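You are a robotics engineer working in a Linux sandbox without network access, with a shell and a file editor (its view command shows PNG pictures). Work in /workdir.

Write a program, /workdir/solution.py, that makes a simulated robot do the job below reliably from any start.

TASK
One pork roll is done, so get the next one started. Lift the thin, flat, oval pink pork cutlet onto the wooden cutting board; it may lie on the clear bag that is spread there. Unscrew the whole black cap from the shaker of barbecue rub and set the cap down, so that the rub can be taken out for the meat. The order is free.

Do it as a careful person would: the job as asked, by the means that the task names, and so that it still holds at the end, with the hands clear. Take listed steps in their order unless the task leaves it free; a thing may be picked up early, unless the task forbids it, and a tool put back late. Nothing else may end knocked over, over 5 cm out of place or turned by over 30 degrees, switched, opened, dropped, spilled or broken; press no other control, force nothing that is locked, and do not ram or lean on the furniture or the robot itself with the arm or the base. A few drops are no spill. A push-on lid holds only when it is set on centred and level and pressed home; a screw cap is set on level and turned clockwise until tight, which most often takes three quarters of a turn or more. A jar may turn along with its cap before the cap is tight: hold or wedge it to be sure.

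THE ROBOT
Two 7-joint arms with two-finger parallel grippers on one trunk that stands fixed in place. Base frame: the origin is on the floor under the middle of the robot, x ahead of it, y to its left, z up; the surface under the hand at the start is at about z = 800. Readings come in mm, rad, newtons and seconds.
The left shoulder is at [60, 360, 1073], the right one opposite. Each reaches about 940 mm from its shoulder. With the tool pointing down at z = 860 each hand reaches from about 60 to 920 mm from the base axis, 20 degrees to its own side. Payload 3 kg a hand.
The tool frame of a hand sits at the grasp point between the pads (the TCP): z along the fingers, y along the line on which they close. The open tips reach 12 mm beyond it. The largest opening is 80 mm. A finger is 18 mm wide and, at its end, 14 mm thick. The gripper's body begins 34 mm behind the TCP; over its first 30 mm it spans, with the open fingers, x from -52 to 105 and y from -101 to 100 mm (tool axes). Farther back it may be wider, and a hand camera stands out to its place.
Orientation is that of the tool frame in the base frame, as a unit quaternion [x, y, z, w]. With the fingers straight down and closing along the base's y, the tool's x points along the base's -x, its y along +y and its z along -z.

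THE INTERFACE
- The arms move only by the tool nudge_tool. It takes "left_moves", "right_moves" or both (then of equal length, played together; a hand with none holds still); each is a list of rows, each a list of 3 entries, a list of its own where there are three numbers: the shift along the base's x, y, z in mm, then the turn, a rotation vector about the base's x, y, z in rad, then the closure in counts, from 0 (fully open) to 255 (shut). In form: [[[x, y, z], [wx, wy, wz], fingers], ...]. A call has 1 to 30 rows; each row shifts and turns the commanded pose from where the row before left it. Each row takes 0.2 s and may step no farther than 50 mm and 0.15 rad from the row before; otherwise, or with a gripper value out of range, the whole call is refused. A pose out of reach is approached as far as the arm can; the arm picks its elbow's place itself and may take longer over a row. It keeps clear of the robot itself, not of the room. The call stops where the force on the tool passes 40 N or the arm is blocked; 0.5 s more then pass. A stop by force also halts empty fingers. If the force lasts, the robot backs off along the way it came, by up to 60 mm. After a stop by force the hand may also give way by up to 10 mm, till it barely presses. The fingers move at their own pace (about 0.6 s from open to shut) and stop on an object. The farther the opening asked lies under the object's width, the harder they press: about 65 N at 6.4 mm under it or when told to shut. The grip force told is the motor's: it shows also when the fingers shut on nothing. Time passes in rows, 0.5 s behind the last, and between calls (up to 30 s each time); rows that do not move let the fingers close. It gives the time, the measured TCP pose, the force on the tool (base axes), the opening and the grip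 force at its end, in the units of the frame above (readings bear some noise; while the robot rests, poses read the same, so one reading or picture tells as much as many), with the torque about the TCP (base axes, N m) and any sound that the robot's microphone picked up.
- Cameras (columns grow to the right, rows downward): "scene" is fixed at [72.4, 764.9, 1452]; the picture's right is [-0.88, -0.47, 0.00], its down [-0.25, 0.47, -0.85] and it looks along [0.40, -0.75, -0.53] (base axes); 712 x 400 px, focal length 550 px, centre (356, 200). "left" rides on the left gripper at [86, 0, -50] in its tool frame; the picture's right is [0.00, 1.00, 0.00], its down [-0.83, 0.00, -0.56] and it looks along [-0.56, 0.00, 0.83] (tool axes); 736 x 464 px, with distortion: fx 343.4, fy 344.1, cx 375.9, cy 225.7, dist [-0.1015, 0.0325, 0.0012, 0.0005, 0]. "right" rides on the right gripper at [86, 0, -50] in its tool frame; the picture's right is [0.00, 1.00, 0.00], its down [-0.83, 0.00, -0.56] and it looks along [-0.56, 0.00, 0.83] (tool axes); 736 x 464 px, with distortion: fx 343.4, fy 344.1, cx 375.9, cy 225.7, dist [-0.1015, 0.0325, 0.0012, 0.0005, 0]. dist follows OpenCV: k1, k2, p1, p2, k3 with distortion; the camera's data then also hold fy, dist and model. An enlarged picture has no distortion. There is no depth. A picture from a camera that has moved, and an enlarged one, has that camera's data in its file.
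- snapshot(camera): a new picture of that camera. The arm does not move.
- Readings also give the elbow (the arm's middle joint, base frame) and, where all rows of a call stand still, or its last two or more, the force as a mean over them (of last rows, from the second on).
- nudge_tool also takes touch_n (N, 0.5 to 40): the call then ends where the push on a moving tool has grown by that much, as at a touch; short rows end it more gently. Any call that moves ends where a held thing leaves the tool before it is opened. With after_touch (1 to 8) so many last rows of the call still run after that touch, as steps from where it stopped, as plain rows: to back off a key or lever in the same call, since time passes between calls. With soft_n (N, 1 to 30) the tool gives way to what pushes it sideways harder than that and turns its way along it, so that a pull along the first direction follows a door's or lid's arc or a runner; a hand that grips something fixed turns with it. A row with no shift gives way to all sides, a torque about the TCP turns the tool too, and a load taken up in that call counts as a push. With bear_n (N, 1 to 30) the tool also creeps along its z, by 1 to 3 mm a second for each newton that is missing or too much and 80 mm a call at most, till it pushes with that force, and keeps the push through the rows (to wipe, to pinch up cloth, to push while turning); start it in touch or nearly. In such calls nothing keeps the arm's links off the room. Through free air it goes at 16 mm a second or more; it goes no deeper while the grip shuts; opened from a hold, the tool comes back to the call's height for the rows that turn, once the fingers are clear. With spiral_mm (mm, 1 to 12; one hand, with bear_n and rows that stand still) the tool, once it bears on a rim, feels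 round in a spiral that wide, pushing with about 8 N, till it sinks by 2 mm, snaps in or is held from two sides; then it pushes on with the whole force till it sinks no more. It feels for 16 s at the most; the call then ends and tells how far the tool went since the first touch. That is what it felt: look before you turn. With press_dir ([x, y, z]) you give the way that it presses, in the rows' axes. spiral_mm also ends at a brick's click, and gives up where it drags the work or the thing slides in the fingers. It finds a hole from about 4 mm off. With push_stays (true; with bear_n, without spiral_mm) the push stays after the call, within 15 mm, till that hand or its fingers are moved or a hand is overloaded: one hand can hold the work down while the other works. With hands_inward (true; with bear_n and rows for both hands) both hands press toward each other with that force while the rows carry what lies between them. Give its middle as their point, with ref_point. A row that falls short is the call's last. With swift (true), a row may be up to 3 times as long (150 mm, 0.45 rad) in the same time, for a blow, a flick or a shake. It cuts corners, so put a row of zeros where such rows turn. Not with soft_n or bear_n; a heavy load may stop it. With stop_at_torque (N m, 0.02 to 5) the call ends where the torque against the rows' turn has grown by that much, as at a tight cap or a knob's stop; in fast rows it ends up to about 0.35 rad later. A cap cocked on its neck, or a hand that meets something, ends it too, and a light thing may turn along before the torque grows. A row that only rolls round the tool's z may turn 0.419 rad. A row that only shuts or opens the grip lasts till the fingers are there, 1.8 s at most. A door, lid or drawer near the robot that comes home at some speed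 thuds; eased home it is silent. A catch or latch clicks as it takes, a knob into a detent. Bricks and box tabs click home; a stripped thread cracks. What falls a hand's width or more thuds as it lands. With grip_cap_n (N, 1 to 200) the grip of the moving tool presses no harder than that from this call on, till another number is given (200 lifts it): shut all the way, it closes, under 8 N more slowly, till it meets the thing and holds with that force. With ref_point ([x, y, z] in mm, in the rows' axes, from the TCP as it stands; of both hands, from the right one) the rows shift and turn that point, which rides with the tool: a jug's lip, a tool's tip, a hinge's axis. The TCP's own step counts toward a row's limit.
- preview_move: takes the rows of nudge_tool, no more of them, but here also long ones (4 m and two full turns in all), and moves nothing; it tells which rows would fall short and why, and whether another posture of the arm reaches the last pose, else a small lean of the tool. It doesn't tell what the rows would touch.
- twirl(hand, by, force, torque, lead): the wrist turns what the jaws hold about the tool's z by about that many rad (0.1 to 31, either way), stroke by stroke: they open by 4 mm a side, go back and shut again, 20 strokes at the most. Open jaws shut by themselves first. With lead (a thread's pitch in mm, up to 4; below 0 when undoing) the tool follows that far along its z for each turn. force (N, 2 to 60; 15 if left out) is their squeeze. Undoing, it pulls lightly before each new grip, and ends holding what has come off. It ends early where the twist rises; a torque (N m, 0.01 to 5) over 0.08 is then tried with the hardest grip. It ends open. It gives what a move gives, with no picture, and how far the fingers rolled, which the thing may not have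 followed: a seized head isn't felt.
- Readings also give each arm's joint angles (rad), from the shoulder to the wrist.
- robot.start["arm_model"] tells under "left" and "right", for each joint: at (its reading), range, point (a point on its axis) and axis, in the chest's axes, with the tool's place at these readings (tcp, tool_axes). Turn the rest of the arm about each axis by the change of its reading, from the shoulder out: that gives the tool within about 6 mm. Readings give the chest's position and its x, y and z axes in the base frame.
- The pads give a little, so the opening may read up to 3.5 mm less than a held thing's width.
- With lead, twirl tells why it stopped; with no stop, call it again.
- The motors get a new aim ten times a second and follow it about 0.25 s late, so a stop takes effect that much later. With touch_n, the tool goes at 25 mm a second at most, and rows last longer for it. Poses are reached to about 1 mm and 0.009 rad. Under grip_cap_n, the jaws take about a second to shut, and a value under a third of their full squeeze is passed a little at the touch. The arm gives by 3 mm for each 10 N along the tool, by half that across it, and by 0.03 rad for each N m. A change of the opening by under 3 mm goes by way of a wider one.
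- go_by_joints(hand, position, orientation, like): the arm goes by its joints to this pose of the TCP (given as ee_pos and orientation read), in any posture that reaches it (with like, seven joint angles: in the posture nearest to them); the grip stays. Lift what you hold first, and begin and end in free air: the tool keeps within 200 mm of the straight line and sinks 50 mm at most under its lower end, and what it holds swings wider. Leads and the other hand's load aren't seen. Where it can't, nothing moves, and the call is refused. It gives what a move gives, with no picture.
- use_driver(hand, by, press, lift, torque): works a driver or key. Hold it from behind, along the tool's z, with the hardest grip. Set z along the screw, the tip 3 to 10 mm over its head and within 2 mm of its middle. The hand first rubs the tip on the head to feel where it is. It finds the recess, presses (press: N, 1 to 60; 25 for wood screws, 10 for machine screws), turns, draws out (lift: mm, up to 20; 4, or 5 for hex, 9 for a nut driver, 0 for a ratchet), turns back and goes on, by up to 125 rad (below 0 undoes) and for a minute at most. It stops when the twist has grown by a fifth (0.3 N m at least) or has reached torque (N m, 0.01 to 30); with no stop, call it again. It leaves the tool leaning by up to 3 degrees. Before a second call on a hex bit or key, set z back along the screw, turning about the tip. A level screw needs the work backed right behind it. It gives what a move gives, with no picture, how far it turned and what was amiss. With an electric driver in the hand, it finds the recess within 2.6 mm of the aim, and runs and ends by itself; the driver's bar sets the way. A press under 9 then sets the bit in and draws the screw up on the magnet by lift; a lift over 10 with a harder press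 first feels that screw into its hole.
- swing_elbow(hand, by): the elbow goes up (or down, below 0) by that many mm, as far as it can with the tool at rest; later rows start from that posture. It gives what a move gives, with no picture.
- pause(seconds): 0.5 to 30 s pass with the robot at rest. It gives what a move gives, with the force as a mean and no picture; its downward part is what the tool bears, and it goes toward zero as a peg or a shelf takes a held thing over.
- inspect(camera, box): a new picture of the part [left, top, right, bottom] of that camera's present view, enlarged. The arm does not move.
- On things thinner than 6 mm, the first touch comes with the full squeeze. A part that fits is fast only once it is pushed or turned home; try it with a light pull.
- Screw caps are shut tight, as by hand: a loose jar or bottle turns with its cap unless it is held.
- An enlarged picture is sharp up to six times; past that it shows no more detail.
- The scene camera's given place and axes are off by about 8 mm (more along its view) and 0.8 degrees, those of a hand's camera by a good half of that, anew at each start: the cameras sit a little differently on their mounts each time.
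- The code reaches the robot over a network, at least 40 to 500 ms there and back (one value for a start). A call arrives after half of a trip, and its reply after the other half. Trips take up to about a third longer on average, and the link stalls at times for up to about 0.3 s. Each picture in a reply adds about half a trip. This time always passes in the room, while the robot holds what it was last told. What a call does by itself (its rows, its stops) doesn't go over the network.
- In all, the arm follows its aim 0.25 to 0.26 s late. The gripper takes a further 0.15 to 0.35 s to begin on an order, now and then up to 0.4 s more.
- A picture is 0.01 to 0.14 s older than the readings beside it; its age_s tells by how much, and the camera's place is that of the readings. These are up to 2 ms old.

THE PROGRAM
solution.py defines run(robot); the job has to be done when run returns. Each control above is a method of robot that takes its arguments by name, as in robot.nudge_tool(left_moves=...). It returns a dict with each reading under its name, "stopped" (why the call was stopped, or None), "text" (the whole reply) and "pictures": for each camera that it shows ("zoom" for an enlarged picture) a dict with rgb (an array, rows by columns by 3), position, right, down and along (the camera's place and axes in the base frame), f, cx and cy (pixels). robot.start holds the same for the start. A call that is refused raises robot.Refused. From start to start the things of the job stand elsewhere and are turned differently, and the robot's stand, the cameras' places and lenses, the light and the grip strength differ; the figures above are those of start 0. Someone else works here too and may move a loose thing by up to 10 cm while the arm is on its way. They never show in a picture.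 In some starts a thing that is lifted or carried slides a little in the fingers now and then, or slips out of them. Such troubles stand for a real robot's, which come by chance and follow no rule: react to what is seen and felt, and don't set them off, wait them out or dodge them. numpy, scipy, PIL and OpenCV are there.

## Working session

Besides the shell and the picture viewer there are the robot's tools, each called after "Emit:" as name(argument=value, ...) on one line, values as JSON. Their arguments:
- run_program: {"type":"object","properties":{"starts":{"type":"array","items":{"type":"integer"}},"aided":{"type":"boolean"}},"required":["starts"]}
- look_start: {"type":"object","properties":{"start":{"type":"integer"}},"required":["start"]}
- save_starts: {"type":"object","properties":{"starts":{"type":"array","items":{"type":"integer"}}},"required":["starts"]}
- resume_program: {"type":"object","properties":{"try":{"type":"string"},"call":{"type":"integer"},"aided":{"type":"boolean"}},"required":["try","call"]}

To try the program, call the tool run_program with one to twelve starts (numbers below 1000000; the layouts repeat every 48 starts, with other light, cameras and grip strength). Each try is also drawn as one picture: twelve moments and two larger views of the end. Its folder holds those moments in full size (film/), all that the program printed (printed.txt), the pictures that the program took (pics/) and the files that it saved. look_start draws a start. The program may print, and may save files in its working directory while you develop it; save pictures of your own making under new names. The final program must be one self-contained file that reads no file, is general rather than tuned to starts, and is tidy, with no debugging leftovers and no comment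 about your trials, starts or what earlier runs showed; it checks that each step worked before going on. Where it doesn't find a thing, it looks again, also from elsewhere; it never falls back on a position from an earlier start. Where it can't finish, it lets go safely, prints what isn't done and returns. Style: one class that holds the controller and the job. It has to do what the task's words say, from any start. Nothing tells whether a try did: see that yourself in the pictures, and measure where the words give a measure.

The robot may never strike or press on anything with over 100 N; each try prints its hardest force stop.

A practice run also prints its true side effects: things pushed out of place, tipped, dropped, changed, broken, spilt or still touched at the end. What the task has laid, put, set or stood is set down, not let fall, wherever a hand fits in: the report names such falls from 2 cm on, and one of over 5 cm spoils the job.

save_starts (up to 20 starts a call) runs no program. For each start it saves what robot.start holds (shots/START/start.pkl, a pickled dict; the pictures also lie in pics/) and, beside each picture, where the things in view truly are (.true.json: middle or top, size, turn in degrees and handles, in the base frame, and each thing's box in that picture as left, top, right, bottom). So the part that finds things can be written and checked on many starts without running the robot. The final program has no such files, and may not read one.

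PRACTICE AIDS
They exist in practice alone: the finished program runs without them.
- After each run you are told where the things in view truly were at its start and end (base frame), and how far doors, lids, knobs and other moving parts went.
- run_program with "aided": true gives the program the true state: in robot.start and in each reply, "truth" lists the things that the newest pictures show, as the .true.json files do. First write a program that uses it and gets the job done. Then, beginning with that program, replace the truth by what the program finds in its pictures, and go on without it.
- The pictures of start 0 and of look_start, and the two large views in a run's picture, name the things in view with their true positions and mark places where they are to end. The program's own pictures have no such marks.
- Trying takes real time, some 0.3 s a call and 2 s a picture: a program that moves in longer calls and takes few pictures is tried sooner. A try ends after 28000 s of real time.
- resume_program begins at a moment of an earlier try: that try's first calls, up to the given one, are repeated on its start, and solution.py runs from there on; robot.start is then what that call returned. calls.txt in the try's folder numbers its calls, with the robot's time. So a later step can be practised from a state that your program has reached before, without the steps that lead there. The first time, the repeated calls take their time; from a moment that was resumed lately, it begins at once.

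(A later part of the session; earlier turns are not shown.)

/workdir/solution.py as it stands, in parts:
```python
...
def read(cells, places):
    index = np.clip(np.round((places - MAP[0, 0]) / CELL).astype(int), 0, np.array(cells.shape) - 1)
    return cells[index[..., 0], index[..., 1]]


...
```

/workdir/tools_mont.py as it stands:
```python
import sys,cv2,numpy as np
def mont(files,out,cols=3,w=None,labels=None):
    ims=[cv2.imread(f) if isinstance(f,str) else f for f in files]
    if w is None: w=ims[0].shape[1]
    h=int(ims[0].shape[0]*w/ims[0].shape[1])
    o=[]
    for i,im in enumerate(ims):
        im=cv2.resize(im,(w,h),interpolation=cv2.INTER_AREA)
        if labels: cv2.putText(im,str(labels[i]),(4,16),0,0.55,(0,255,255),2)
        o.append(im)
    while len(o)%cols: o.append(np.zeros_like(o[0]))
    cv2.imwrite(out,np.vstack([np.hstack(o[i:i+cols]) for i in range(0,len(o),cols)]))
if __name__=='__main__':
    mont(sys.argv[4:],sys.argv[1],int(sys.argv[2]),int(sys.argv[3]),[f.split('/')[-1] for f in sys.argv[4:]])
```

Emit:
run_program(starts=[158874,956683,458266,515617,842118,508493,858860,444123,907152,100544,762836,181155])

```text
start 158874: the program ran to its end; ended at 240 s after 126 calls; force stops 0; side effects: none; picture: runs/032_start158874/film.png
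truly, at the start (base frame, mm): pounded pork cutlet middle [399.0, 204.0, 804.0]; cutting board top [840.0, 287.0, 820.0], turned -90.0 degrees; barbecue rub shaker middle [244.0, 86.0, 865.0], turned -136.0 degrees; sauce flip lid middle [659.0, -80.0, 991.0], turned to -0.0 degrees (shut 0.0, open 150.0); barbecue sauce bottle middle [660.0, -80.0, 893.0], turned -90.0 degrees; button middle [505.0, -30.0, 817.0], slid to -0.0 (shut 0.0, open 2.0); probe thermometer middle [505.0, -115.0, 808.0], turned -90.0 degrees; steel sauce bowl middle [690.0, -185.0, 826.0], turned -90.0 degrees; slab of sliced bacon middle [604.0, 474.0, 826.0]; pastry brush middle [575.0, -160.0, 806.0], turned -90.0 degrees; bacon wrapper middle [596.0, 498.0, 818.0]; shaker flap middle [238.0, 83.0, 947.0], turned to 62.0 degrees (shut 0.0, open 130.0); black sifter cap middle [244.0, 86.0, 925.0], turned -136.0 degrees; clear zip bag middle [716.0, 287.0, 820.0]; bamboo cutting board middle [840.0, 287.0, 810.0], turned -92.0 degrees; white meat tray middle [982.0, 169.0, 845.0], turned -92.0 degrees
truly, at the end (base frame, mm): pounded pork cutlet middle [663.0, 307.0, 824.0]; cutting board top [840.0, 287.0, 820.0], turned -90.0 degrees; barbecue rub shaker middle [243.0, 88.0, 865.0], turned -137.0 degrees; slab of sliced bacon middle [604.0, 474.0, 826.0]; bacon wrapper middle [596.0, 498.0, 818.0]; tongs middle [518.0, -386.0, 815.0], turned -90.0 degrees
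truly, parts that move: sauce flip lid turns from 0 (shut) to 150 (open) degrees: -0 at the start, -0 to -0 on the way, -0 at the end; button slides from 0 (shut) to 2 (open) mm: -0 at the start, -0 to -0 on the way, -0 at the end; shaker flap turns from 0 (shut) to 130 (open) degrees: 62 at the start, 61.9 to 62 on the way, 61.9 at the end; mustard flip lid turns from 0 (shut) to 150 (open) degrees: -0 at the start, -0 to -0 on the way, -0 at the end
Done: laying the cutlet on the board.
Done: taking the cap off.

start 956683: the program ran to its end; ended at 204 s after 124 calls; force stops 0; side effects: none; picture: runs/032_start956683/film.png
truly, at the start (base frame, mm): pounded pork cutlet middle [499.0, 254.0, 804.0]; cutting board top [940.0, 337.0, 820.0], turned -90.0 degrees; barbecue rub shaker middle [433.0, -29.0, 865.0], turned 167.0 degrees; shaker flap middle [427.0, -26.0, 947.0], turned to 62.0 degrees (shut 0.0, open 130.0); black sifter cap middle [433.0, -29.0, 925.0], turned 167.0 degrees; sauce flip lid middle [759.0, -30.0, 991.0], turned to -0.0 degrees (shut 0.0, open 150.0); barbecue sauce bottle middle [760.0, -30.0, 893.0], turned -90.0 degrees; probe thermometer middle [605.0, -65.0, 808.0], turned -90.0 degrees; button middle [605.0, 20.0, 817.0], slid to -0.0 (shut 0.0, open 2.0); pastry brush middle [675.0, -110.0, 806.0], turned -90.0 degrees; tongs middle [618.0, -336.0, 815.0], turned -90.0 degrees; steel sauce bowl middle [790.0, -135.0, 826.0], turned -90.0 degrees; bacon-wrapped pork roll middle [730.0, -342.0, 826.0]; slab of sliced bacon middle [704.0, 524.0, 826.0]; bacon wrapper middle [696.0, 548.0, 818.0]
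truly, at the end (base frame, mm): pounded pork cutlet middle [781.0, 362.0, 824.0]; cutting board top [940.0, 337.0, 820.0], turned -90.0 degrees; barbecue rub shaker middle [433.0, -30.0, 865.0], turned 168.0 degrees
truly, parts that move: shaker flap turns from 0 (shut) to 130 (open) degrees: 62 at the start, 61.9 to 62 on the way, 61.9 at the end; sauce flip lid turns from 0 (shut) to 150 (open) degrees: -0 at the start, -0 to -0 on the way, -0 at the end; button slides from 0 (shut) to 2 (open) mm: -0 at the start, -0 to -0 on the way, -0 at the end
Done: laying the cutlet on the board.
Done: taking the cap off.

start 458266: the program ran to its end; ended at 215 s after 123 calls; force stops 0; side effects: none; picture: runs/032_start458266/film.png
truly, at the start (base frame, mm): pounded pork cutlet middle [499.0, 204.0, 804.0]; cutting board top [940.0, 287.0, 820.0], turned -90.0 degrees; barbecue rub shaker middle [523.0, -93.0, 865.0], turned 67.0 degrees; sauce flip lid middle [759.0, -80.0, 991.0], turned to -0.0 degrees (shut 0.0, open 150.0); shaker flap middle [527.0, -88.0, 947.0], turned to 62.0 degrees (shut 0.0, open 130.0); black sifter cap middle [523.0, -93.0, 925.0], turned 67.0 degrees; barbecue sauce bottle middle [760.0, -80.0, 893.0], turned -90.0 degrees; pastry brush middle [675.0, -160.0, 806.0], turned -90.0 degrees; steel sauce bowl middle [790.0, -185.0, 826.0], turned -90.0 degrees; probe thermometer middle [605.0, -115.0, 808.0], turned -90.0 degrees; button middle [605.0, -30.0, 817.0], slid to -0.0 (shut 0.0, open 2.0); tongs middle [618.0, -386.0, 815.0], turned -90.0 degrees; slab of sliced bacon middle [704.0, 474.0, 826.0]; bacon-wrapped pork roll middle [730.0, -392.0, 826.0]; bacon wrapper middle [696.0, 498.0,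 818.0]; ham slice middle [837.0, -337.0, 803.0]
truly, at the end (base frame, mm): pounded pork cutlet middle [781.0, 311.0, 824.0]; cutting board top [940.0, 287.0, 820.0], turned -90.0 degrees; barbecue rub shaker middle [521.0, -94.0, 865.0], turned 66.0 degrees
truly, parts that move: sauce flip lid turns from 0 (shut) to 150 (open) degrees: -0 at the start, -0 to -0 on the way, -0 at the end; shaker flap turns from 0 (shut) to 130 (open) degrees: 62 at the start, 61.9 to 62 on the way, 61.9 at the end; button slides from 0 (shut) to 2 (open) mm: -0 at the start, -0 to -0 on the way, -0 at the end
Done: laying the cutlet on the board.
Done: taking the cap off.

start 515617: the program ran to its end; ended at 271 s after 124 calls; force stops 0; side effects: none; picture: runs/032_start515617/film.png
truly, at the start (base frame, mm): pounded pork cutlet middle [399.0, 404.0, 804.0]; cutting board top [840.0, 487.0, 820.0], turned -90.0 degrees; barbecue rub shaker middle [220.0, 170.0, 865.0], turned -90.0 degrees; sauce flip lid middle [659.0, 120.0, 991.0], turned to -0.0 degrees (shut 0.0, open 150.0); barbecue sauce bottle middle [660.0, 120.0, 893.0], turned -90.0 degrees; pastry brush middle [575.0, 40.0, 806.0], turned -90.0 degrees; steel sauce bowl middle [690.0, 15.0, 826.0], turned -90.0 degrees; probe thermometer middle [505.0, 85.0, 808.0], turned -90.0 degrees; button middle [505.0, 170.0, 817.0], slid to -0.0 (shut 0.0, open 2.0); slab of sliced bacon middle [604.0, 674.0, 826.0]; bacon wrapper middle [596.0, 698.0, 818.0]; tongs middle [518.0, -186.0, 815.0], turned -90.0 degrees; bacon-wrapped pork roll middle [630.0, -192.0, 826.0]; clear zip bag middle [716.0, 487.0, 820.0]; ham slice middle [737.0, -137.0, 803.0]; shaker flap middle [218.0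, 164.0, 947.0], turned to 62.0 degrees (shut 0.0, open 130.0)
truly, at the end (base frame, mm): pounded pork cutlet middle [684.0, 411.0, 824.0]; cutting board top [840.0, 487.0, 820.0], turned -90.0 degrees; barbecue rub shaker middle [220.0, 170.0, 865.0], turned -87.0 degrees; smoker lid middle [599.0, -611.0, 872.0], turned to -0.0 degrees (shut 0.0, open 102.0)
truly, parts that move: sauce flip lid turns from 0 (shut) to 150 (open) degrees: -0 at the start, -0 to -0 on the way, -0 at the end; button slides from 0 (shut) to 2 (open) mm: -0 at the start, -0 to -0 on the way, -0 at the end; shaker flap turns from 0 (shut) to 130 (open) degrees: 62 at the start, 61.8 to 62 on the way, 61.8 at the end; smoker lid turns from 0 (shut) to 102 (open) degrees: -0 at the start, -0 to -0 on the way, -0 at the end
Done: laying the cutlet on the board.
Done: taking the cap off.

start 842118: the program ran to its end; ended at 257 s after 124 calls; force stops 0; side effects: none; picture: runs/032_start842118/film.png
truly, at the start (base frame, mm): pounded pork cutlet middle [449.0, 54.0, 804.0]; cutting board top [890.0, 137.0, 820.0], turned -90.0 degrees; barbecue rub shaker middle [312.0, 53.0, 865.0], turned -5.0 degrees; sauce flip lid middle [709.0, -230.0, 991.0], turned to -0.0 degrees (shut 0.0, open 150.0); barbecue sauce bottle middle [710.0, -230.0, 893.0], turned -90.0 degrees; button middle [555.0, -180.0, 817.0], slid to -0.0 (shut 0.0, open 2.0); probe thermometer middle [555.0, -265.0, 808.0], turned -90.0 degrees; pastry brush middle [625.0, -310.0, 806.0], turned -90.0 degrees; steel sauce bowl middle [740.0, -335.0, 826.0], turned -90.0 degrees; shaker flap middle [318.0, 50.0, 947.0], turned to 62.0 degrees (shut 0.0, open 130.0); black sifter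 cap middle [312.0, 53.0, 925.0], turned -5.0 degrees; slab of sliced bacon middle [654.0, 324.0, 826.0]; bacon wrapper middle [646.0, 348.0, 818.0]; tongs middle [568.0, -536.0, 815.0], turned -90.0 degrees; bacon-wrapped pork roll middle [680.0, -542.0, 826.0]; ham slice middle [787.0, -487.0, 803.0]
truly, at the end (base frame, mm): pounded pork cutlet middle [732.0, 170.0, 824.0]; cutting board top [890.0, 137.0, 820.0], turned -90.0 degrees; barbecue rub shaker middle [311.0, 52.0, 865.0], turned -5.0 degrees; tongs middle [568.0, -536.0, 815.0], turned -90.0 degrees
truly, parts that move: sauce flip lid turns from 0 (shut) to 150 (open) degrees: -0 at the start, -0 to -0 on the way, -0 at the end; button slides from 0 (shut) to 2 (open) mm: -0 at the start, -0 to -0 on the way, -0 at the end; shaker flap turns from 0 (shut) to 130 (open) degrees: 62 at the start, 61.8 to 62 on the way, 61.8 at the end
Done: laying the cutlet on the board.
Done: taking the cap off.

start 508493: the program ran to its end; ended at 223 s after 130 calls; force stops 0; side effects: none; picture: runs/032_start508493/film.png
truly, at the start (base frame, mm): pounded pork cutlet middle [499.0, 404.0, 804.0]; cutting board top [940.0, 487.0, 820.0], turned -90.0 degrees; barbecue rub shaker middle [355.0, 89.0, 865.0], turned 14.0 degrees; shaker flap middle [362.0, 89.0, 947.0], turned to 62.0 degrees (shut 0.0, open 130.0); black sifter cap middle [355.0, 89.0, 925.0], turned 14.0 degrees
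truly, at the end (base frame, mm): pounded pork cutlet middle [778.0, 403.0, 824.0]; cutting board top [940.0, 487.0, 820.0], turned -90.0 degrees; barbecue rub shaker middle [355.0, 90.0, 865.0], turned 14.0 degrees
truly, parts that move: shaker flap turns from 0 (shut) to 130 (open) degrees: 62 at the start, 61.9 to 62 on the way, 61.9 at the end; sauce flip lid turns from 0 (shut) to 150 (open) degrees: -0 at the start, -0 to -0 on the way, -0 at the end; button slides from 0 (shut) to 2 (open) mm: -0 at the start, -0 to -0 on the way, -0 at the end
Done: laying the cutlet on the board.
Done: taking the cap off.

start 858860: the program ran to its end; ended at 266 s after 124 calls; force stops 0; side effects: none; picture: runs/032_start858860/film.png
truly, at the start (base frame, mm): pounded pork cutlet middle [399.0, 204.0, 804.0]; cutting board top [840.0, 287.0, 820.0], turned -90.0 degrees; barbecue rub shaker middle [390.0, -51.0, 865.0], turned -134.0 degrees; sauce flip lid middle [659.0, -80.0, 991.0], turned to -0.0 degrees (shut 0.0, open 150.0); barbecue sauce bottle middle [660.0, -80.0, 893.0], turned -90.0 degrees; steel sauce bowl middle [690.0, -185.0, 826.0], turned -90.0 degrees; pastry brush middle [575.0, -160.0, 806.0], turned -90.0 degrees; shaker flap middle [384.0, -54.0, 947.0], turned to 62.0 degrees (shut 0.0, open 130.0); black sifter cap middle [390.0, -51.0, 925.0], turned -134.0 degrees; slab of sliced bacon middle [604.0, 474.0, 826.0]; bacon-wrapped pork roll middle [630.0, -392.0, 826.0]; probe thermometer middle [505.0, -115.0, 808.0], turned -90.0 degrees; ham slice middle [737.0, -337.0, 803.0]; clear zip bag middle [717.0, 287.0, 820.0]; button middle [505.0, -30.0, 817.0], slid to -0.0 (shut 0.0, open 2.0); bacon wrapper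 middle [596.0, 498.0, 818.0]
truly, at the end (base frame, mm): pounded pork cutlet middle [680.0, 330.0, 824.0]; cutting board top [840.0, 287.0, 820.0], turned -90.0 degrees; barbecue rub shaker middle [390.0, -51.0, 865.0], turned -134.0 degrees; slab of sliced bacon middle [604.0, 474.0, 826.0]; bacon wrapper middle [596.0, 498.0, 818.0]; tongs middle [518.0, -386.0, 815.0], turned -90.0 degrees
truly, parts that move: sauce flip lid turns from 0 (shut) to 150 (open) degrees: -0 at the start, -0 to -0 on the way, -0 at the end; shaker flap turns from 0 (shut) to 130 (open) degrees: 62 at the start, 61.8 to 62 on the way, 61.8 at the end; button slides from 0 (shut) to 2 (open) mm: -0 at the start, -0 to -0 on the way, -0 at the end; mustard flip lid turns from 0 (shut) to 150 (open) degrees: -0 at the start, -0 to -0 on the way, -0 at the end
Done: laying the cutlet on the board.
Done: taking the cap off.

start 444123: the program ran to its end; ended at 244 s after 126 calls; force stops 0; side effects: none; picture: runs/032_start444123/film.png
truly, at the start (base frame, mm): pounded pork cutlet middle [399.0, 504.0, 804.0]; cutting board top [840.0, 587.0, 820.0], turned -90.0 degrees; barbecue rub shaker middle [285.0, 115.0, 865.0], turned -84.0 degrees; shaker flap middle [284.0, 108.0, 947.0], turned to 62.0 degrees (shut 0.0, open 130.0); black sifter cap middle [285.0, 115.0, 925.0], turned -84.0 degrees; sauce flip lid middle [659.0, 220.0, 991.0], turned to -0.0 degrees (shut 0.0, open 150.0); tongs middle [518.0, -86.0, 815.0], turned -90.0 degrees; pastry brush middle [575.0, 140.0, 806.0], turned -90.0 degrees; probe thermometer middle [505.0, 185.0, 808.0], turned -90.0 degrees; barbecue sauce bottle middle [660.0, 220.0, 893.0], turned -90.0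 degrees; button middle [505.0, 270.0, 817.0], slid to -0.0 (shut 0.0, open 2.0); bacon-wrapped pork roll middle [630.0, -92.0, 826.0]; steel sauce bowl middle [690.0, 115.0, 826.0], turned -90.0 degrees
truly, at the end (base frame, mm): pounded pork cutlet middle [679.0, 510.0, 824.0]; cutting board top [840.0, 587.0, 820.0], turned -90.0 degrees; barbecue rub shaker middle [285.0, 115.0, 865.0], turned -83.0 degrees; smoker lid middle [599.0, -511.0, 872.0], turned to -0.0 degrees (shut 0.0, open 102.0); smoker chimney cap middle [716.0, -637.0, 954.0], turned to 100.0 degrees (shut 0.0, open 100.0)
truly, parts that move: shaker flap turns from 0 (shut) to 130 (open) degrees: 62 at the start, 61.8 to 62 on the way, 61.8 at the end; sauce flip lid turns from 0 (shut) to 150 (open) degrees: -0 at the start, -0 to -0 on the way, -0 at the end; button slides from 0 (shut) to 2 (open) mm: -0 at the start, -0 to -0 on the way, -0 at the end; smoker lid turns from 0 (shut) to 102 (open) degrees: -0 at the start, -0 to -0 on the way, -0 at the end; smoker chimney cap turns from 0 (shut) to 100 (open) degrees: 100 at the start, 100 to 100 on the way, 100 at the end
Done: laying the cutlet on the board.
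Done: taking the cap off.

start 907152: the program ran to its end; ended at 229 s after 126 calls; force stops 0; side effects: none; picture: runs/032_start907152/film.png
truly, at the start (base frame, mm): pounded pork cutlet middle [399.0, 104.0, 804.0]; cutting board top [840.0, 187.0, 820.0], turned -90.0 degrees; barbecue rub shaker middle [361.0, -56.0, 865.0], turned -94.0 degrees; sauce flip lid middle [659.0, -180.0, 991.0], turned to -0.0 degrees (shut 0.0, open 150.0); barbecue sauce bottle middle [660.0, -180.0, 893.0], turned -90.0 degrees; shaker flap middle [358.0, -62.0, 947.0], turned to 62.0 degrees (shut 0.0, open 130.0); black sifter cap middle [361.0, -56.0, 925.0], turned -94.0 degrees; button middle [505.0, -130.0, 817.0], slid to -0.0 (shut 0.0, open 2.0); probe thermometer middle [505.0, -215.0, 808.0], turned -90.0 degrees; pastry brush middle [575.0, -260.0, 806.0], turned -90.0 degrees; steel sauce bowl middle [690.0, -285.0, 826.0], turned -90.0 degrees; slab of sliced bacon middle [604.0, 374.0, 826.0]; bacon wrapper middle [596.0, 398.0, 818.0]; tongs middle [518.0, -486.0, 815.0], turned -90.0 degrees; bacon-wrapped pork roll middle [630.0, -492.0, 826.0]; clear zip bag middle [716.0, 187.0, 820.0]
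truly, at the end (base frame, mm): pounded pork cutlet middle [696.0, 227.0, 824.0]; cutting board top [840.0, 187.0, 820.0], turned -90.0 degrees; barbecue rub shaker middle [361.0, -56.0, 865.0], turned -95.0 degrees; tongs middle [518.0, -486.0, 815.0], turned -90.0 degrees
truly, parts that move: sauce flip lid turns from 0 (shut) to 150 (open) degrees: -0 at the start, -0 to -0 on the way, -0 at the end; shaker flap turns from 0 (shut) to 130 (open) degrees: 62 at the start, 61.8 to 62 on the way, 61.8 at the end; button slides from 0 (shut) to 2 (open) mm: -0 at the start, -0 to -0 on the way, -0 at the end
Done: laying the cutlet on the board.
Done: taking the cap off.

start 100544: the program ran to its end; ended at 214 s after 129 calls; force stops 0; side effects: none; picture: runs/032_start100544/film.png
truly, at the start (base frame, mm): pounded pork cutlet middle [499.0, 204.0, 804.0]; cutting board top [940.0, 287.0, 820.0], turned -90.0 degrees; barbecue rub shaker middle [366.0, -57.0, 865.0], turned 37.0 degrees; sauce flip lid middle [759.0, -80.0, 991.0], turned to -0.0 degrees (shut 0.0, open 150.0); barbecue sauce bottle middle [760.0, -80.0, 893.0], turned -90.0 degrees; pastry brush middle [675.0, -160.0, 806.0], turned -90.0 degrees; shaker flap middle [372.0, -55.0, 947.0], turned to 62.0 degrees (shut 0.0, open 130.0); probe thermometer middle [605.0, -115.0, 808.0], turned -90.0 degrees; button middle [605.0, -30.0, 817.0], slid to -0.0 (shut 0.0, open 2.0); steel sauce bowl middle [790.0, -185.0, 826.0], turned -90.0 degrees; black sifter cap middle [366.0, -57.0, 925.0], turned 37.0 degrees; tongs middle [618.0, -386.0, 815.0], turned -90.0 degrees; bacon-wrapped pork roll middle [730.0, -392.0, 826.0]; slab of sliced bacon middle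 [704.0, 474.0, 826.0]; bacon wrapper middle [696.0, 498.0, 818.0]; ham slice middle [837.0, -337.0, 803.0]
truly, at the end (base frame, mm): pounded pork cutlet middle [785.0, 311.0, 824.0]; cutting board top [940.0, 287.0, 820.0], turned -90.0 degrees; barbecue rub shaker middle [368.0, -54.0, 865.0], turned 47.0 degrees
truly, parts that move: sauce flip lid turns from 0 (shut) to 150 (open) degrees: -0 at the start, -0 to -0 on the way, -0 at the end; shaker flap turns from 0 (shut) to 130 (open) degrees: 62 at the start, 61.9 to 62 on the way, 61.9 at the end; button slides from 0 (shut) to 2 (open) mm: -0 at the start, -0 to -0 on the way, -0 at the end
Done: laying the cutlet on the board.
Done: taking the cap off.

start 762836: the program ran to its end; ended at 203 s after 125 calls; force stops 0; side effects: none; picture: runs/032_start762836/film.png
truly, at the start (base frame, mm): pounded pork cutlet middle [399.0, 304.0, 804.0]; cutting board top [840.0, 387.0, 820.0], turned -90.0 degrees; barbecue rub shaker middle [313.0, -59.0, 865.0], turned 177.0 degrees; sauce flip lid middle [659.0, 20.0, 991.0], turned to -0.0 degrees (shut 0.0, open 150.0); barbecue sauce bottle middle [660.0, 20.0, 893.0], turned -90.0 degrees; steel sauce bowl middle [690.0, -85.0, 826.0], turned -90.0 degrees; pastry brush middle [575.0, -60.0, 806.0], turned -90.0 degrees; bacon-wrapped pork roll middle [630.0, -292.0, 826.0]; ham slice middle [737.0, -237.0, 803.0]; probe thermometer middle [505.0, -15.0, 808.0], turned -90.0 degrees; button middle [505.0, 70.0, 817.0], slid to -0.0 (shut 0.0, open 2.0); white prep tray middle [735.0, -290.0, 808.0], turned -90.0 degrees; tongs middle [518.0, -286.0, 815.0], turned -90.0 degrees; slab of sliced bacon middle [604.0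, 574.0, 826.0]; shaker flap middle [307.0, -57.0, 947.0], turned to 62.0 degrees (shut 0.0, open 130.0); black sifter cap middle [313.0, -59.0, 925.0], turned 177.0 degrees
truly, at the end (base frame, mm): pounded pork cutlet middle [682.0, 360.0, 824.0]; cutting board top [840.0, 387.0, 820.0], turned -90.0 degrees; barbecue rub shaker middle [312.0, -58.0, 865.0], turned 177.0 degrees; smoker lid middle [599.0, -711.0, 872.0], turned to -0.0 degrees (shut 0.0, open 102.0); slab of sliced bacon middle [604.0, 574.0, 826.0]
truly, parts that move: sauce flip lid turns from 0 (shut) to 150 (open) degrees: -0 at the start, -0 to -0 on the way, -0 at the end; button slides from 0 (shut) to 2 (open) mm: -0 at the start, -0 to -0 on the way, -0 at the end; shaker flap turns from 0 (shut) to 130 (open) degrees: 62 at the start, 61.9 to 62 on the way, 61.9 at the end; smoker lid turns from 0 (shut) to 102 (open) degrees: -0 at the start, -0 to -0 on the way, -0 at the end
Done: laying the cutlet on the board.
Done: taking the cap off.

start 181155: the program ran to its end; ended at 227 s after 123 calls; force stops 0; side effects: none; picture: runs/032_start181155/film.png
truly, at the start (base frame, mm): pounded pork cutlet middle [399.0, 304.0, 804.0]; cutting board top [840.0, 387.0, 820.0], turned -90.0 degrees; barbecue rub shaker middle [410.0, 162.0, 865.0], turned -11.0 degrees; shaker flap middle [416.0, 159.0, 947.0], turned to 62.0 degrees (shut 0.0, open 130.0); sauce flip lid middle [659.0, 20.0, 991.0], turned to -0.0 degrees (shut 0.0, open 150.0); black sifter cap middle [410.0, 162.0, 925.0], turned -11.0 degrees; barbecue sauce bottle middle [660.0, 20.0, 893.0], turned -90.0 degrees; button middle [505.0, 70.0, 817.0], slid to -0.0 (shut 0.0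, open 2.0); probe thermometer middle [505.0, -15.0, 808.0], turned -90.0 degrees; pastry brush middle [575.0, -60.0, 806.0], turned -90.0 degrees; steel sauce bowl middle [690.0, -85.0, 826.0], turned -90.0 degrees; slab of sliced bacon middle [604.0, 574.0, 826.0]; bacon wrapper middle [596.0, 598.0, 818.0]; clear zip bag middle [717.0, 387.0, 820.0]
truly, at the end (base frame, mm): pounded pork cutlet middle [676.0, 333.0, 824.0]; cutting board top [840.0, 387.0, 820.0], turned -90.0 degrees; barbecue rub shaker middle [410.0, 162.0, 865.0], turned -11.0 degrees; smoker lid middle [599.0, -711.0, 872.0], turned to -0.0 degrees (shut 0.0, open 102.0); slab of sliced bacon middle [604.0, 574.0, 826.0]
truly, parts that move: shaker flap turns from 0 (shut) to 130 (open) degrees: 62 at the start, 61.8 to 62 on the way, 61.8 at the end; sauce flip lid turns from 0 (shut) to 150 (open) degrees: -0 at the start, -0 to -0 on the way, -0 at the end; button slides from 0 (shut) to 2 (open) mm: -0 at the start, -0 to -0 on the way, -0 at the end; smoker lid turns from 0 (shut) to 102 (open) degrees: -0 at the start, -0 to -0 on the way, -0 at the end
Done: laying the cutlet on the board.
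Done: taking the cap off.
```

```bash
cd /workdir && python3 - <<'EOF'
import glob,os
from tools_mont import mont
ds=sorted(glob.glob('runs/032_*'))
print(sorted(os.listdir(ds[0]+'/film')))
for d in ds:
    c=open(d+'/calls.txt').read()
    print(d,len(glob.glob(d+'/pics/*.png')),'pauses',c.count('pause'),'swings',c.count('go_by_joints'))
lab=[d.split('start')[1] for d in ds]
mont([sorted(glob.glob(d+'/film/*'))[-1] for d in ds],'v/a.png',3,640,lab)
fs=[];ls=[]
for d,l in zip(ds,lab):
    fs+=sorted(glob.glob(d+'/pics/*.png'))[-2:]; ls+=[l,l]
mont(fs,'v/b.png',4,480,ls)
EOF
md5sum solution.py runs/032_start181155/solution.py
```

```text
['00_0s.png', '01_21s.png', '02_35s.png', '03_53s.png', '04_70s.png', '05_82s.png', '06_100s.png', '07_115s.png', '08_138s.png', '09_165s.png', '10_186s.png', '11_214s.png']
runs/032_start100544 33 pauses 1 swings 2
runs/032_start158874 33 pauses 1 swings 2
runs/032_start181155 33 pauses 1 swings 2
runs/032_start444123 33 pauses 1 swings 2
runs/032_start458266 33 pauses 1 swings 2
runs/032_start508493 33 pauses 1 swings 2
runs/032_start515617 33 pauses 1 swings 2
runs/032_start762836 33 pauses 1 swings 2
runs/032_start842118 33 pauses 1 swings 2
runs/032_start858860 33 pauses 1 swings 2
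runs/032_start907152 33 pauses 1 swings 2
runs/032_start956683 33 pauses 1 swings 2
ed482cb401348e40d666202cb13e45f7  solution.py
ed482cb401348e40d666202cb13e45f7  runs/032_start181155/solution.py
```

View /workdir/v/a.png

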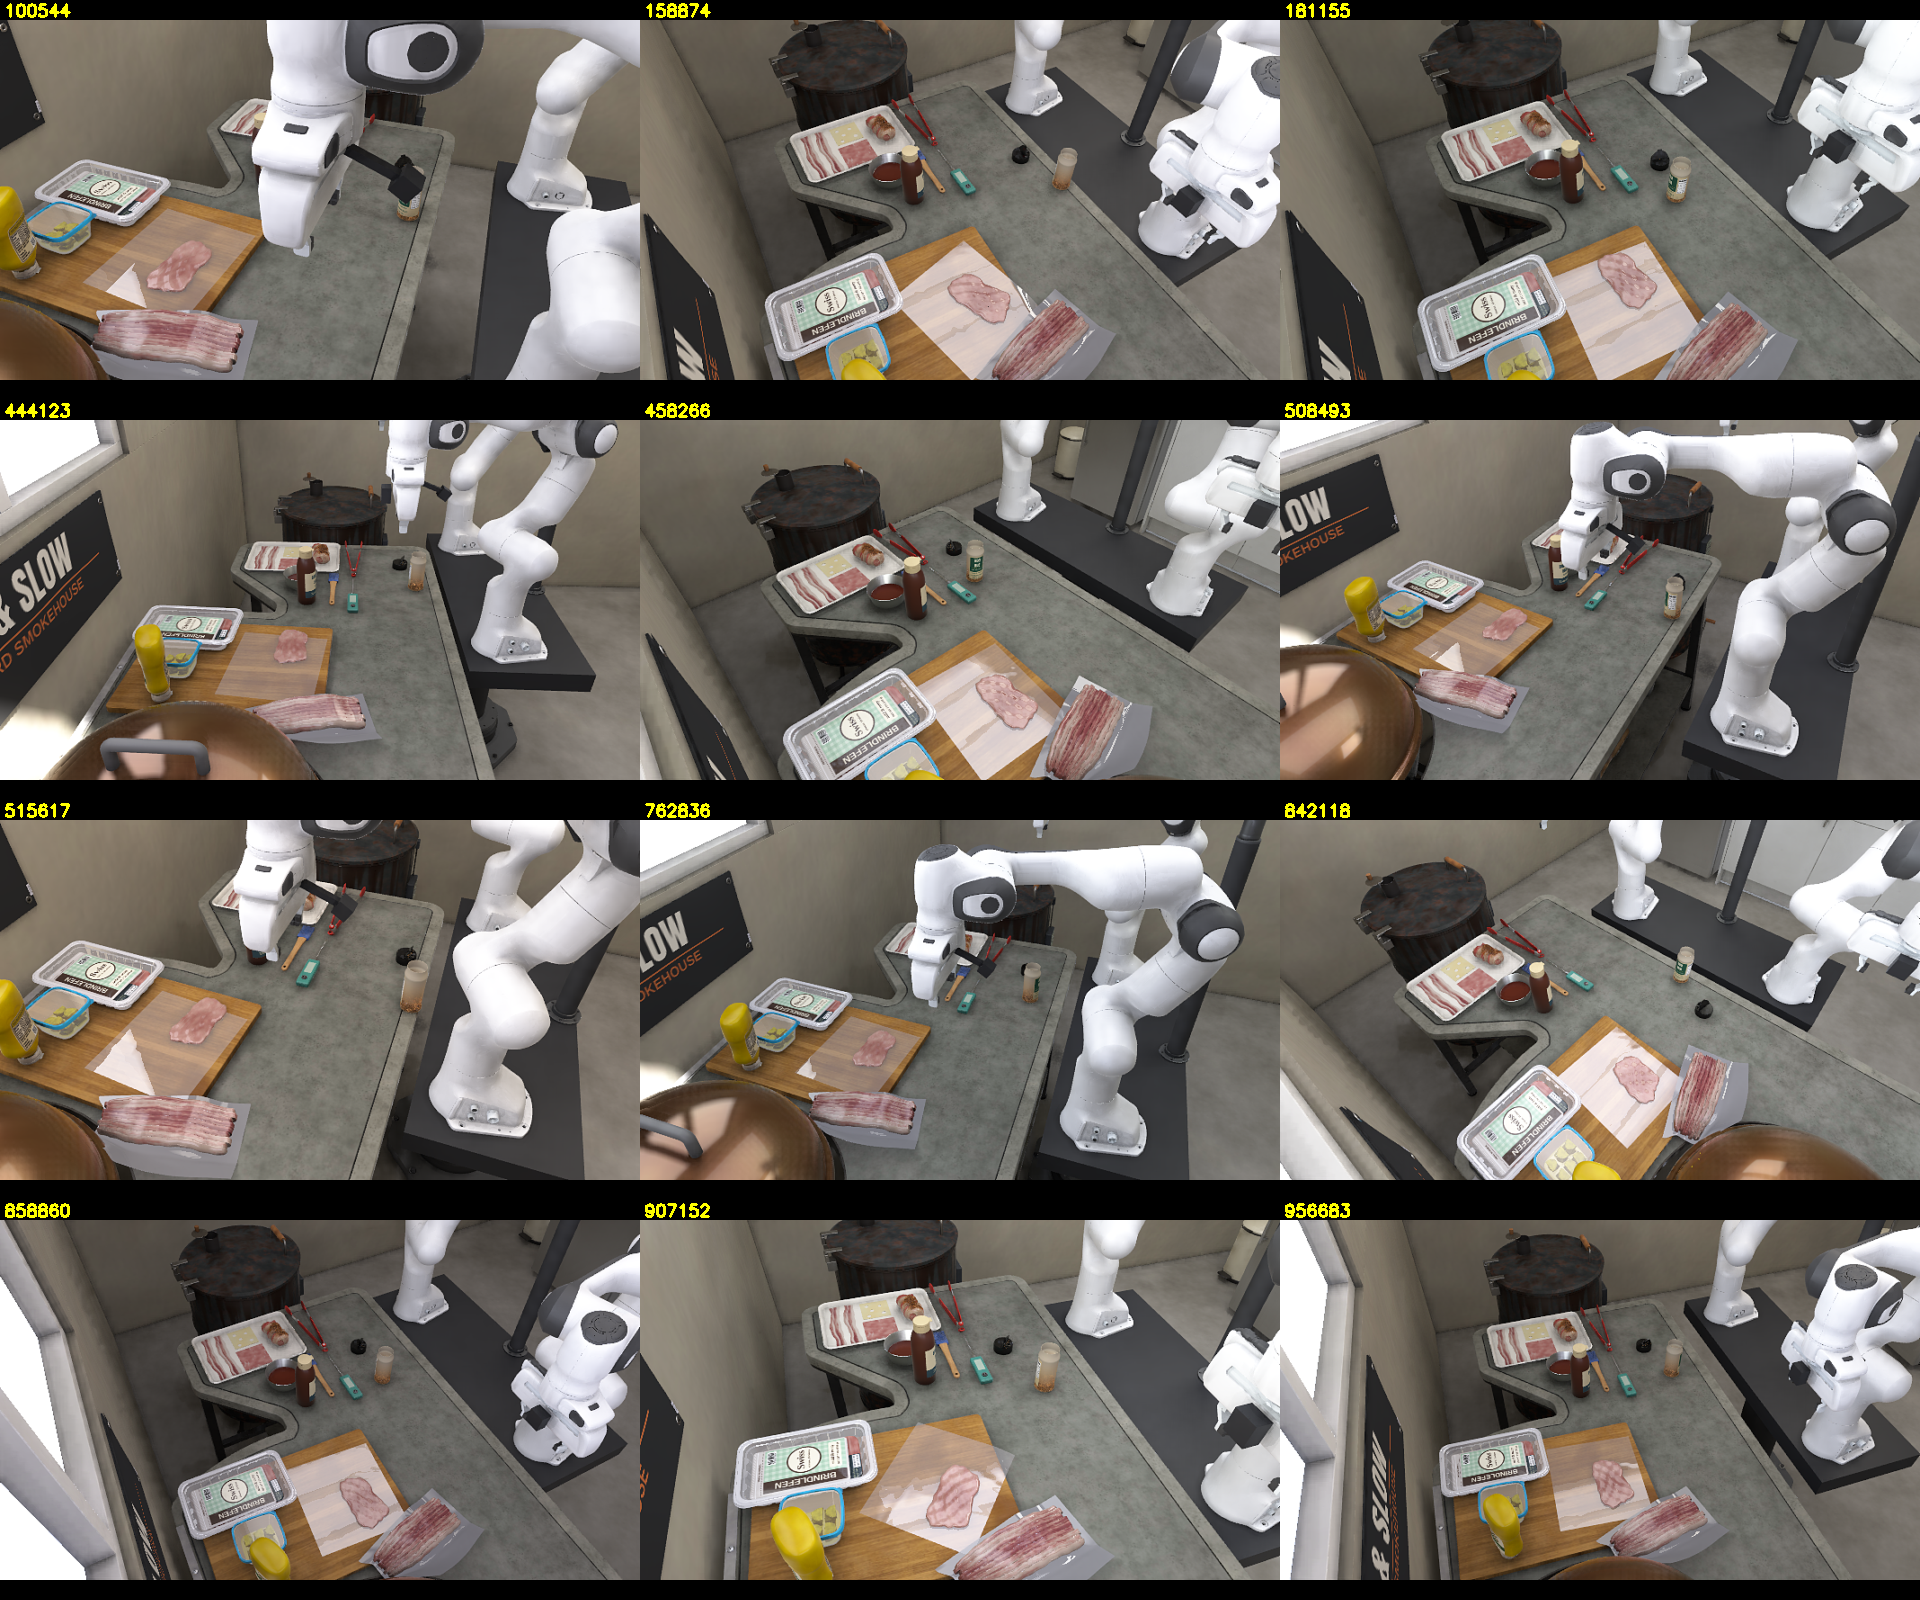

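View /workdir/v/b.png

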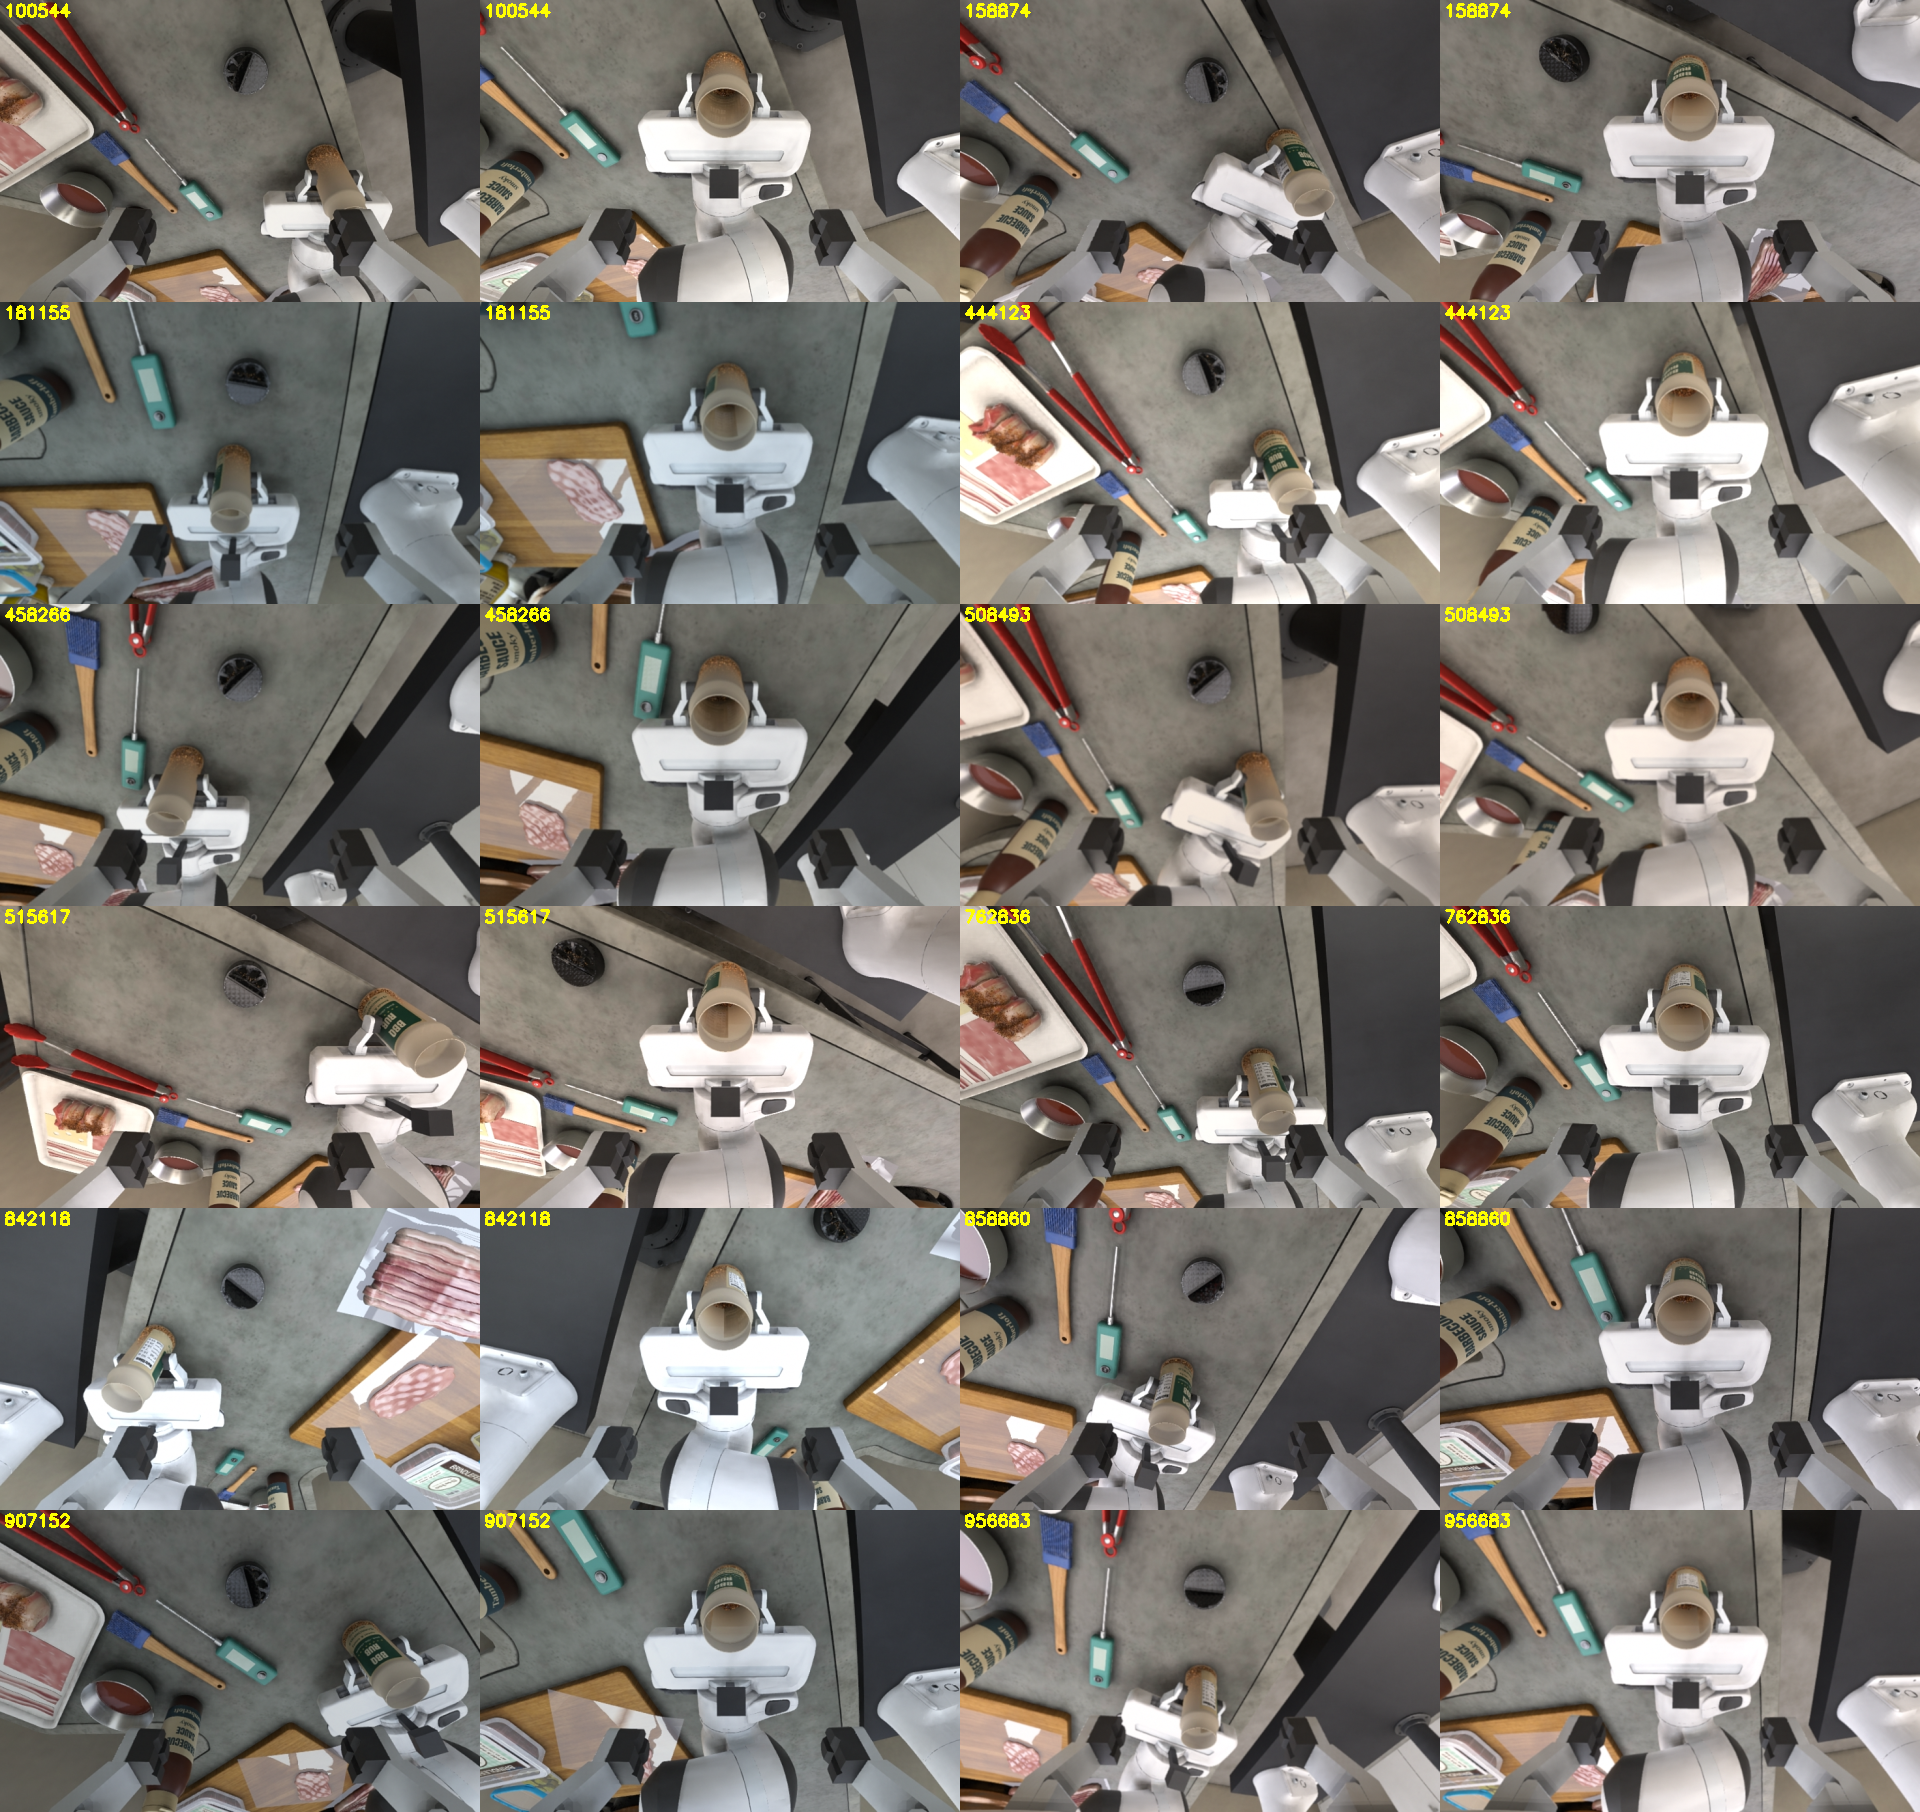

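```bash
cd /workdir && F=runs/032_start907152/film; python3 tools_mont.py v/a.png 2 712 $(ls $F/* | head -1) $(ls $F/* | tail -1); cmp solution.py src/job.py && echo final-in-place
```

```text
final-in-place
```

View /workdir/v/a.png

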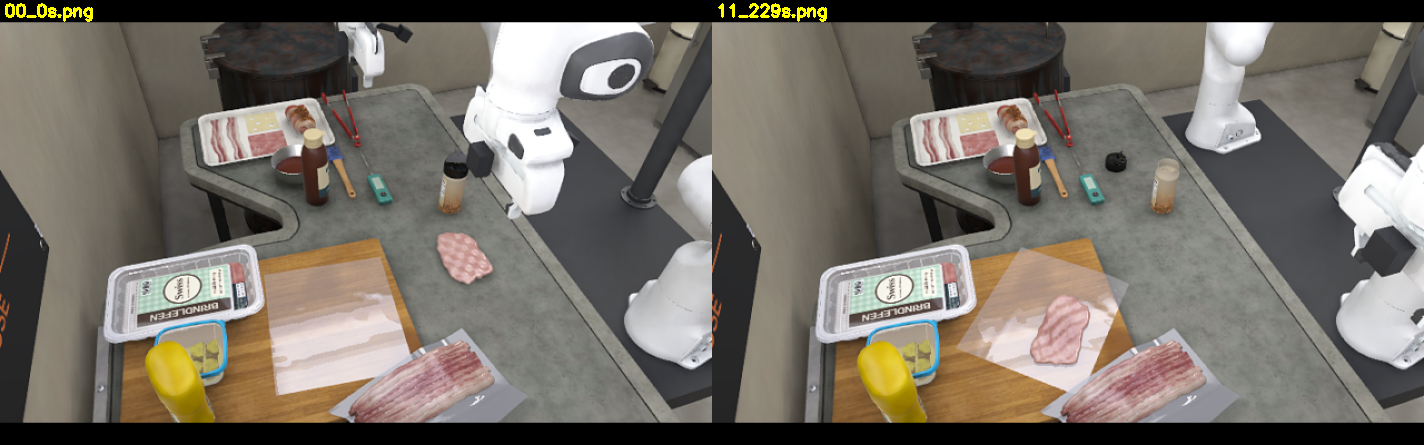

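```bash
cd /workdir && F=runs/032_start907152/film; python3 tools_mont.py v/a.png 3 640 $(ls $F/*); ls runs/032_start907152/pics/*.png | xargs -n1 basename | tr '\n' ' '; cut -c1-60 runs/032_start907152/calls.txt | sed -n 1,60p | tr '\n' ';'; cat tools_rect.py; cat build.sh
```

```text
000_left.png 000_right.png 000_scene.png 003_left.png 004_right.png 008_left.png 009_right.png 013_left.png 014_right.png 018_left.png 021_left.png 023_left.png 039_left.png 044_left.png 045_right.png 049_left.png 050_right.png 054_left.png 055_right.png 059_left.png 060_right.png 066_left.png 067_right.png 073_right.png 076_right.png 078_right.png 080_right.png 083_right.png 085_right.png 087_right.png 090_right.png 144_right.png 146_right.png 1 1.7 s nudge_tool;2 3.0 s nudge_tool;3 3.2 s snapshot;4 3.6 s snapshot;5 5.7 s nudge_tool;6 7.6 s nudge_tool;7 7.8 s snapshot;8 8.2 s snapshot;9 10.0 s nudge_tool;10 11.7 s nudge_tool;11 11.9 s snapshot;12 12.3 s snapshot;13 22.6 s nudge_tool;14 25.9 s nudge_tool;15 26.1 s snapshot;16 27.9 s nudge_tool;17 28.1 s snapshot;18 29.8 s nudge_tool;19 30.0 s snapshot;20 35.0 s nudge_tool;21 37.7 s nudge_tool;22 39.0 s nudge_tool;23 45.3 s nudge_tool;24 47.8 s nudge_tool;25 51.6 s pause;26 55.1 s nudge_tool;27 57.8 s nudge_tool;28 59.5 s nudge_tool;29 61.2 s nudge_tool;30 62.6 s nudge_tool;31 62.8 s snapshot;32 66.2 s nudge_tool;33 69.3 s nudge_tool;34 70.3 s nudge_tool;35 70.5 s snapshot;36 70.8 s snapshot;37 72.9 s nudge_tool;38 74.8 s nudge_tool;39 75.0 s snapshot;40 75.4 s snapshot;41 77.2 s nudge_tool;42 79.0 s nudge_tool;43 79.2 s snapshot;44 79.5 s snapshot;45 85.8 s nudge_tool;46 88.1 s nudge_tool;47 88.3 s snapshot;48 88.6 s snapshot;49 90.7 s nudge_tool;50 91.6 s nudge_tool;51 94.3 s nudge_tool;52 95.2 s nudge_tool;53 95.5 s snapshot;54 95.8 s snapshot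;55 101.0 s nudge_tool;56 104.0 s go_by_joints;57 107.1 s nudge_tool;58 107.3 s snapshot;59 113.2 s nudge_tool;60 113.4 s snapshot;import cv2,json,numpy as np
def load(f):
    p=json.load(open(f[:-3]+'json')); p={k:(np.array(v) if isinstance(v,list) else v) for k,v in p.items()}; p['rgb']=cv2.imread(f)[:,:,::-1].copy(); return p
def project(p,X):
    v=np.asarray(X,float)-p['position']; z=v@p['along']; x=v@p['right']/z; y=v@p['down']/z
    if 'dist' in p:
        k1,k2,p1,p2,k3=p['dist']; r=x*x+y*y; s=1+k1*r+k2*r*r+k3*r**3
        x,y=x*s+2*p1*x*y+p2*(r+2*x*x),y*s+p1*(r+2*y*y)+2*p2*x*y
    return p['cx']+p['f']*x,p['cy']+p.get('fy',p['f'])*y,z
def top(p,c,half,z,s=3):
    a=np.arange(half,-half,-1/s); X,Y=np.meshgrid(c[0]+a,c[1]+a,indexing='ij')
    u,v,_=project(p,np.stack([X,Y,0*X+z],-1)); return cv2.remap(p['rgb'][:,:,::-1].copy(),u.astype('f4'),v.astype('f4'),cv2.INTER_CUBIC)
#!/bin/bash
cd /workdir; if [ "$1" = final ]; then cp src/job.py solution.py; else cat src/job.py src/debug.py $@ > solution.py; fi; python3 -c "import ast;ast.parse(open('solution.py').read())"
```

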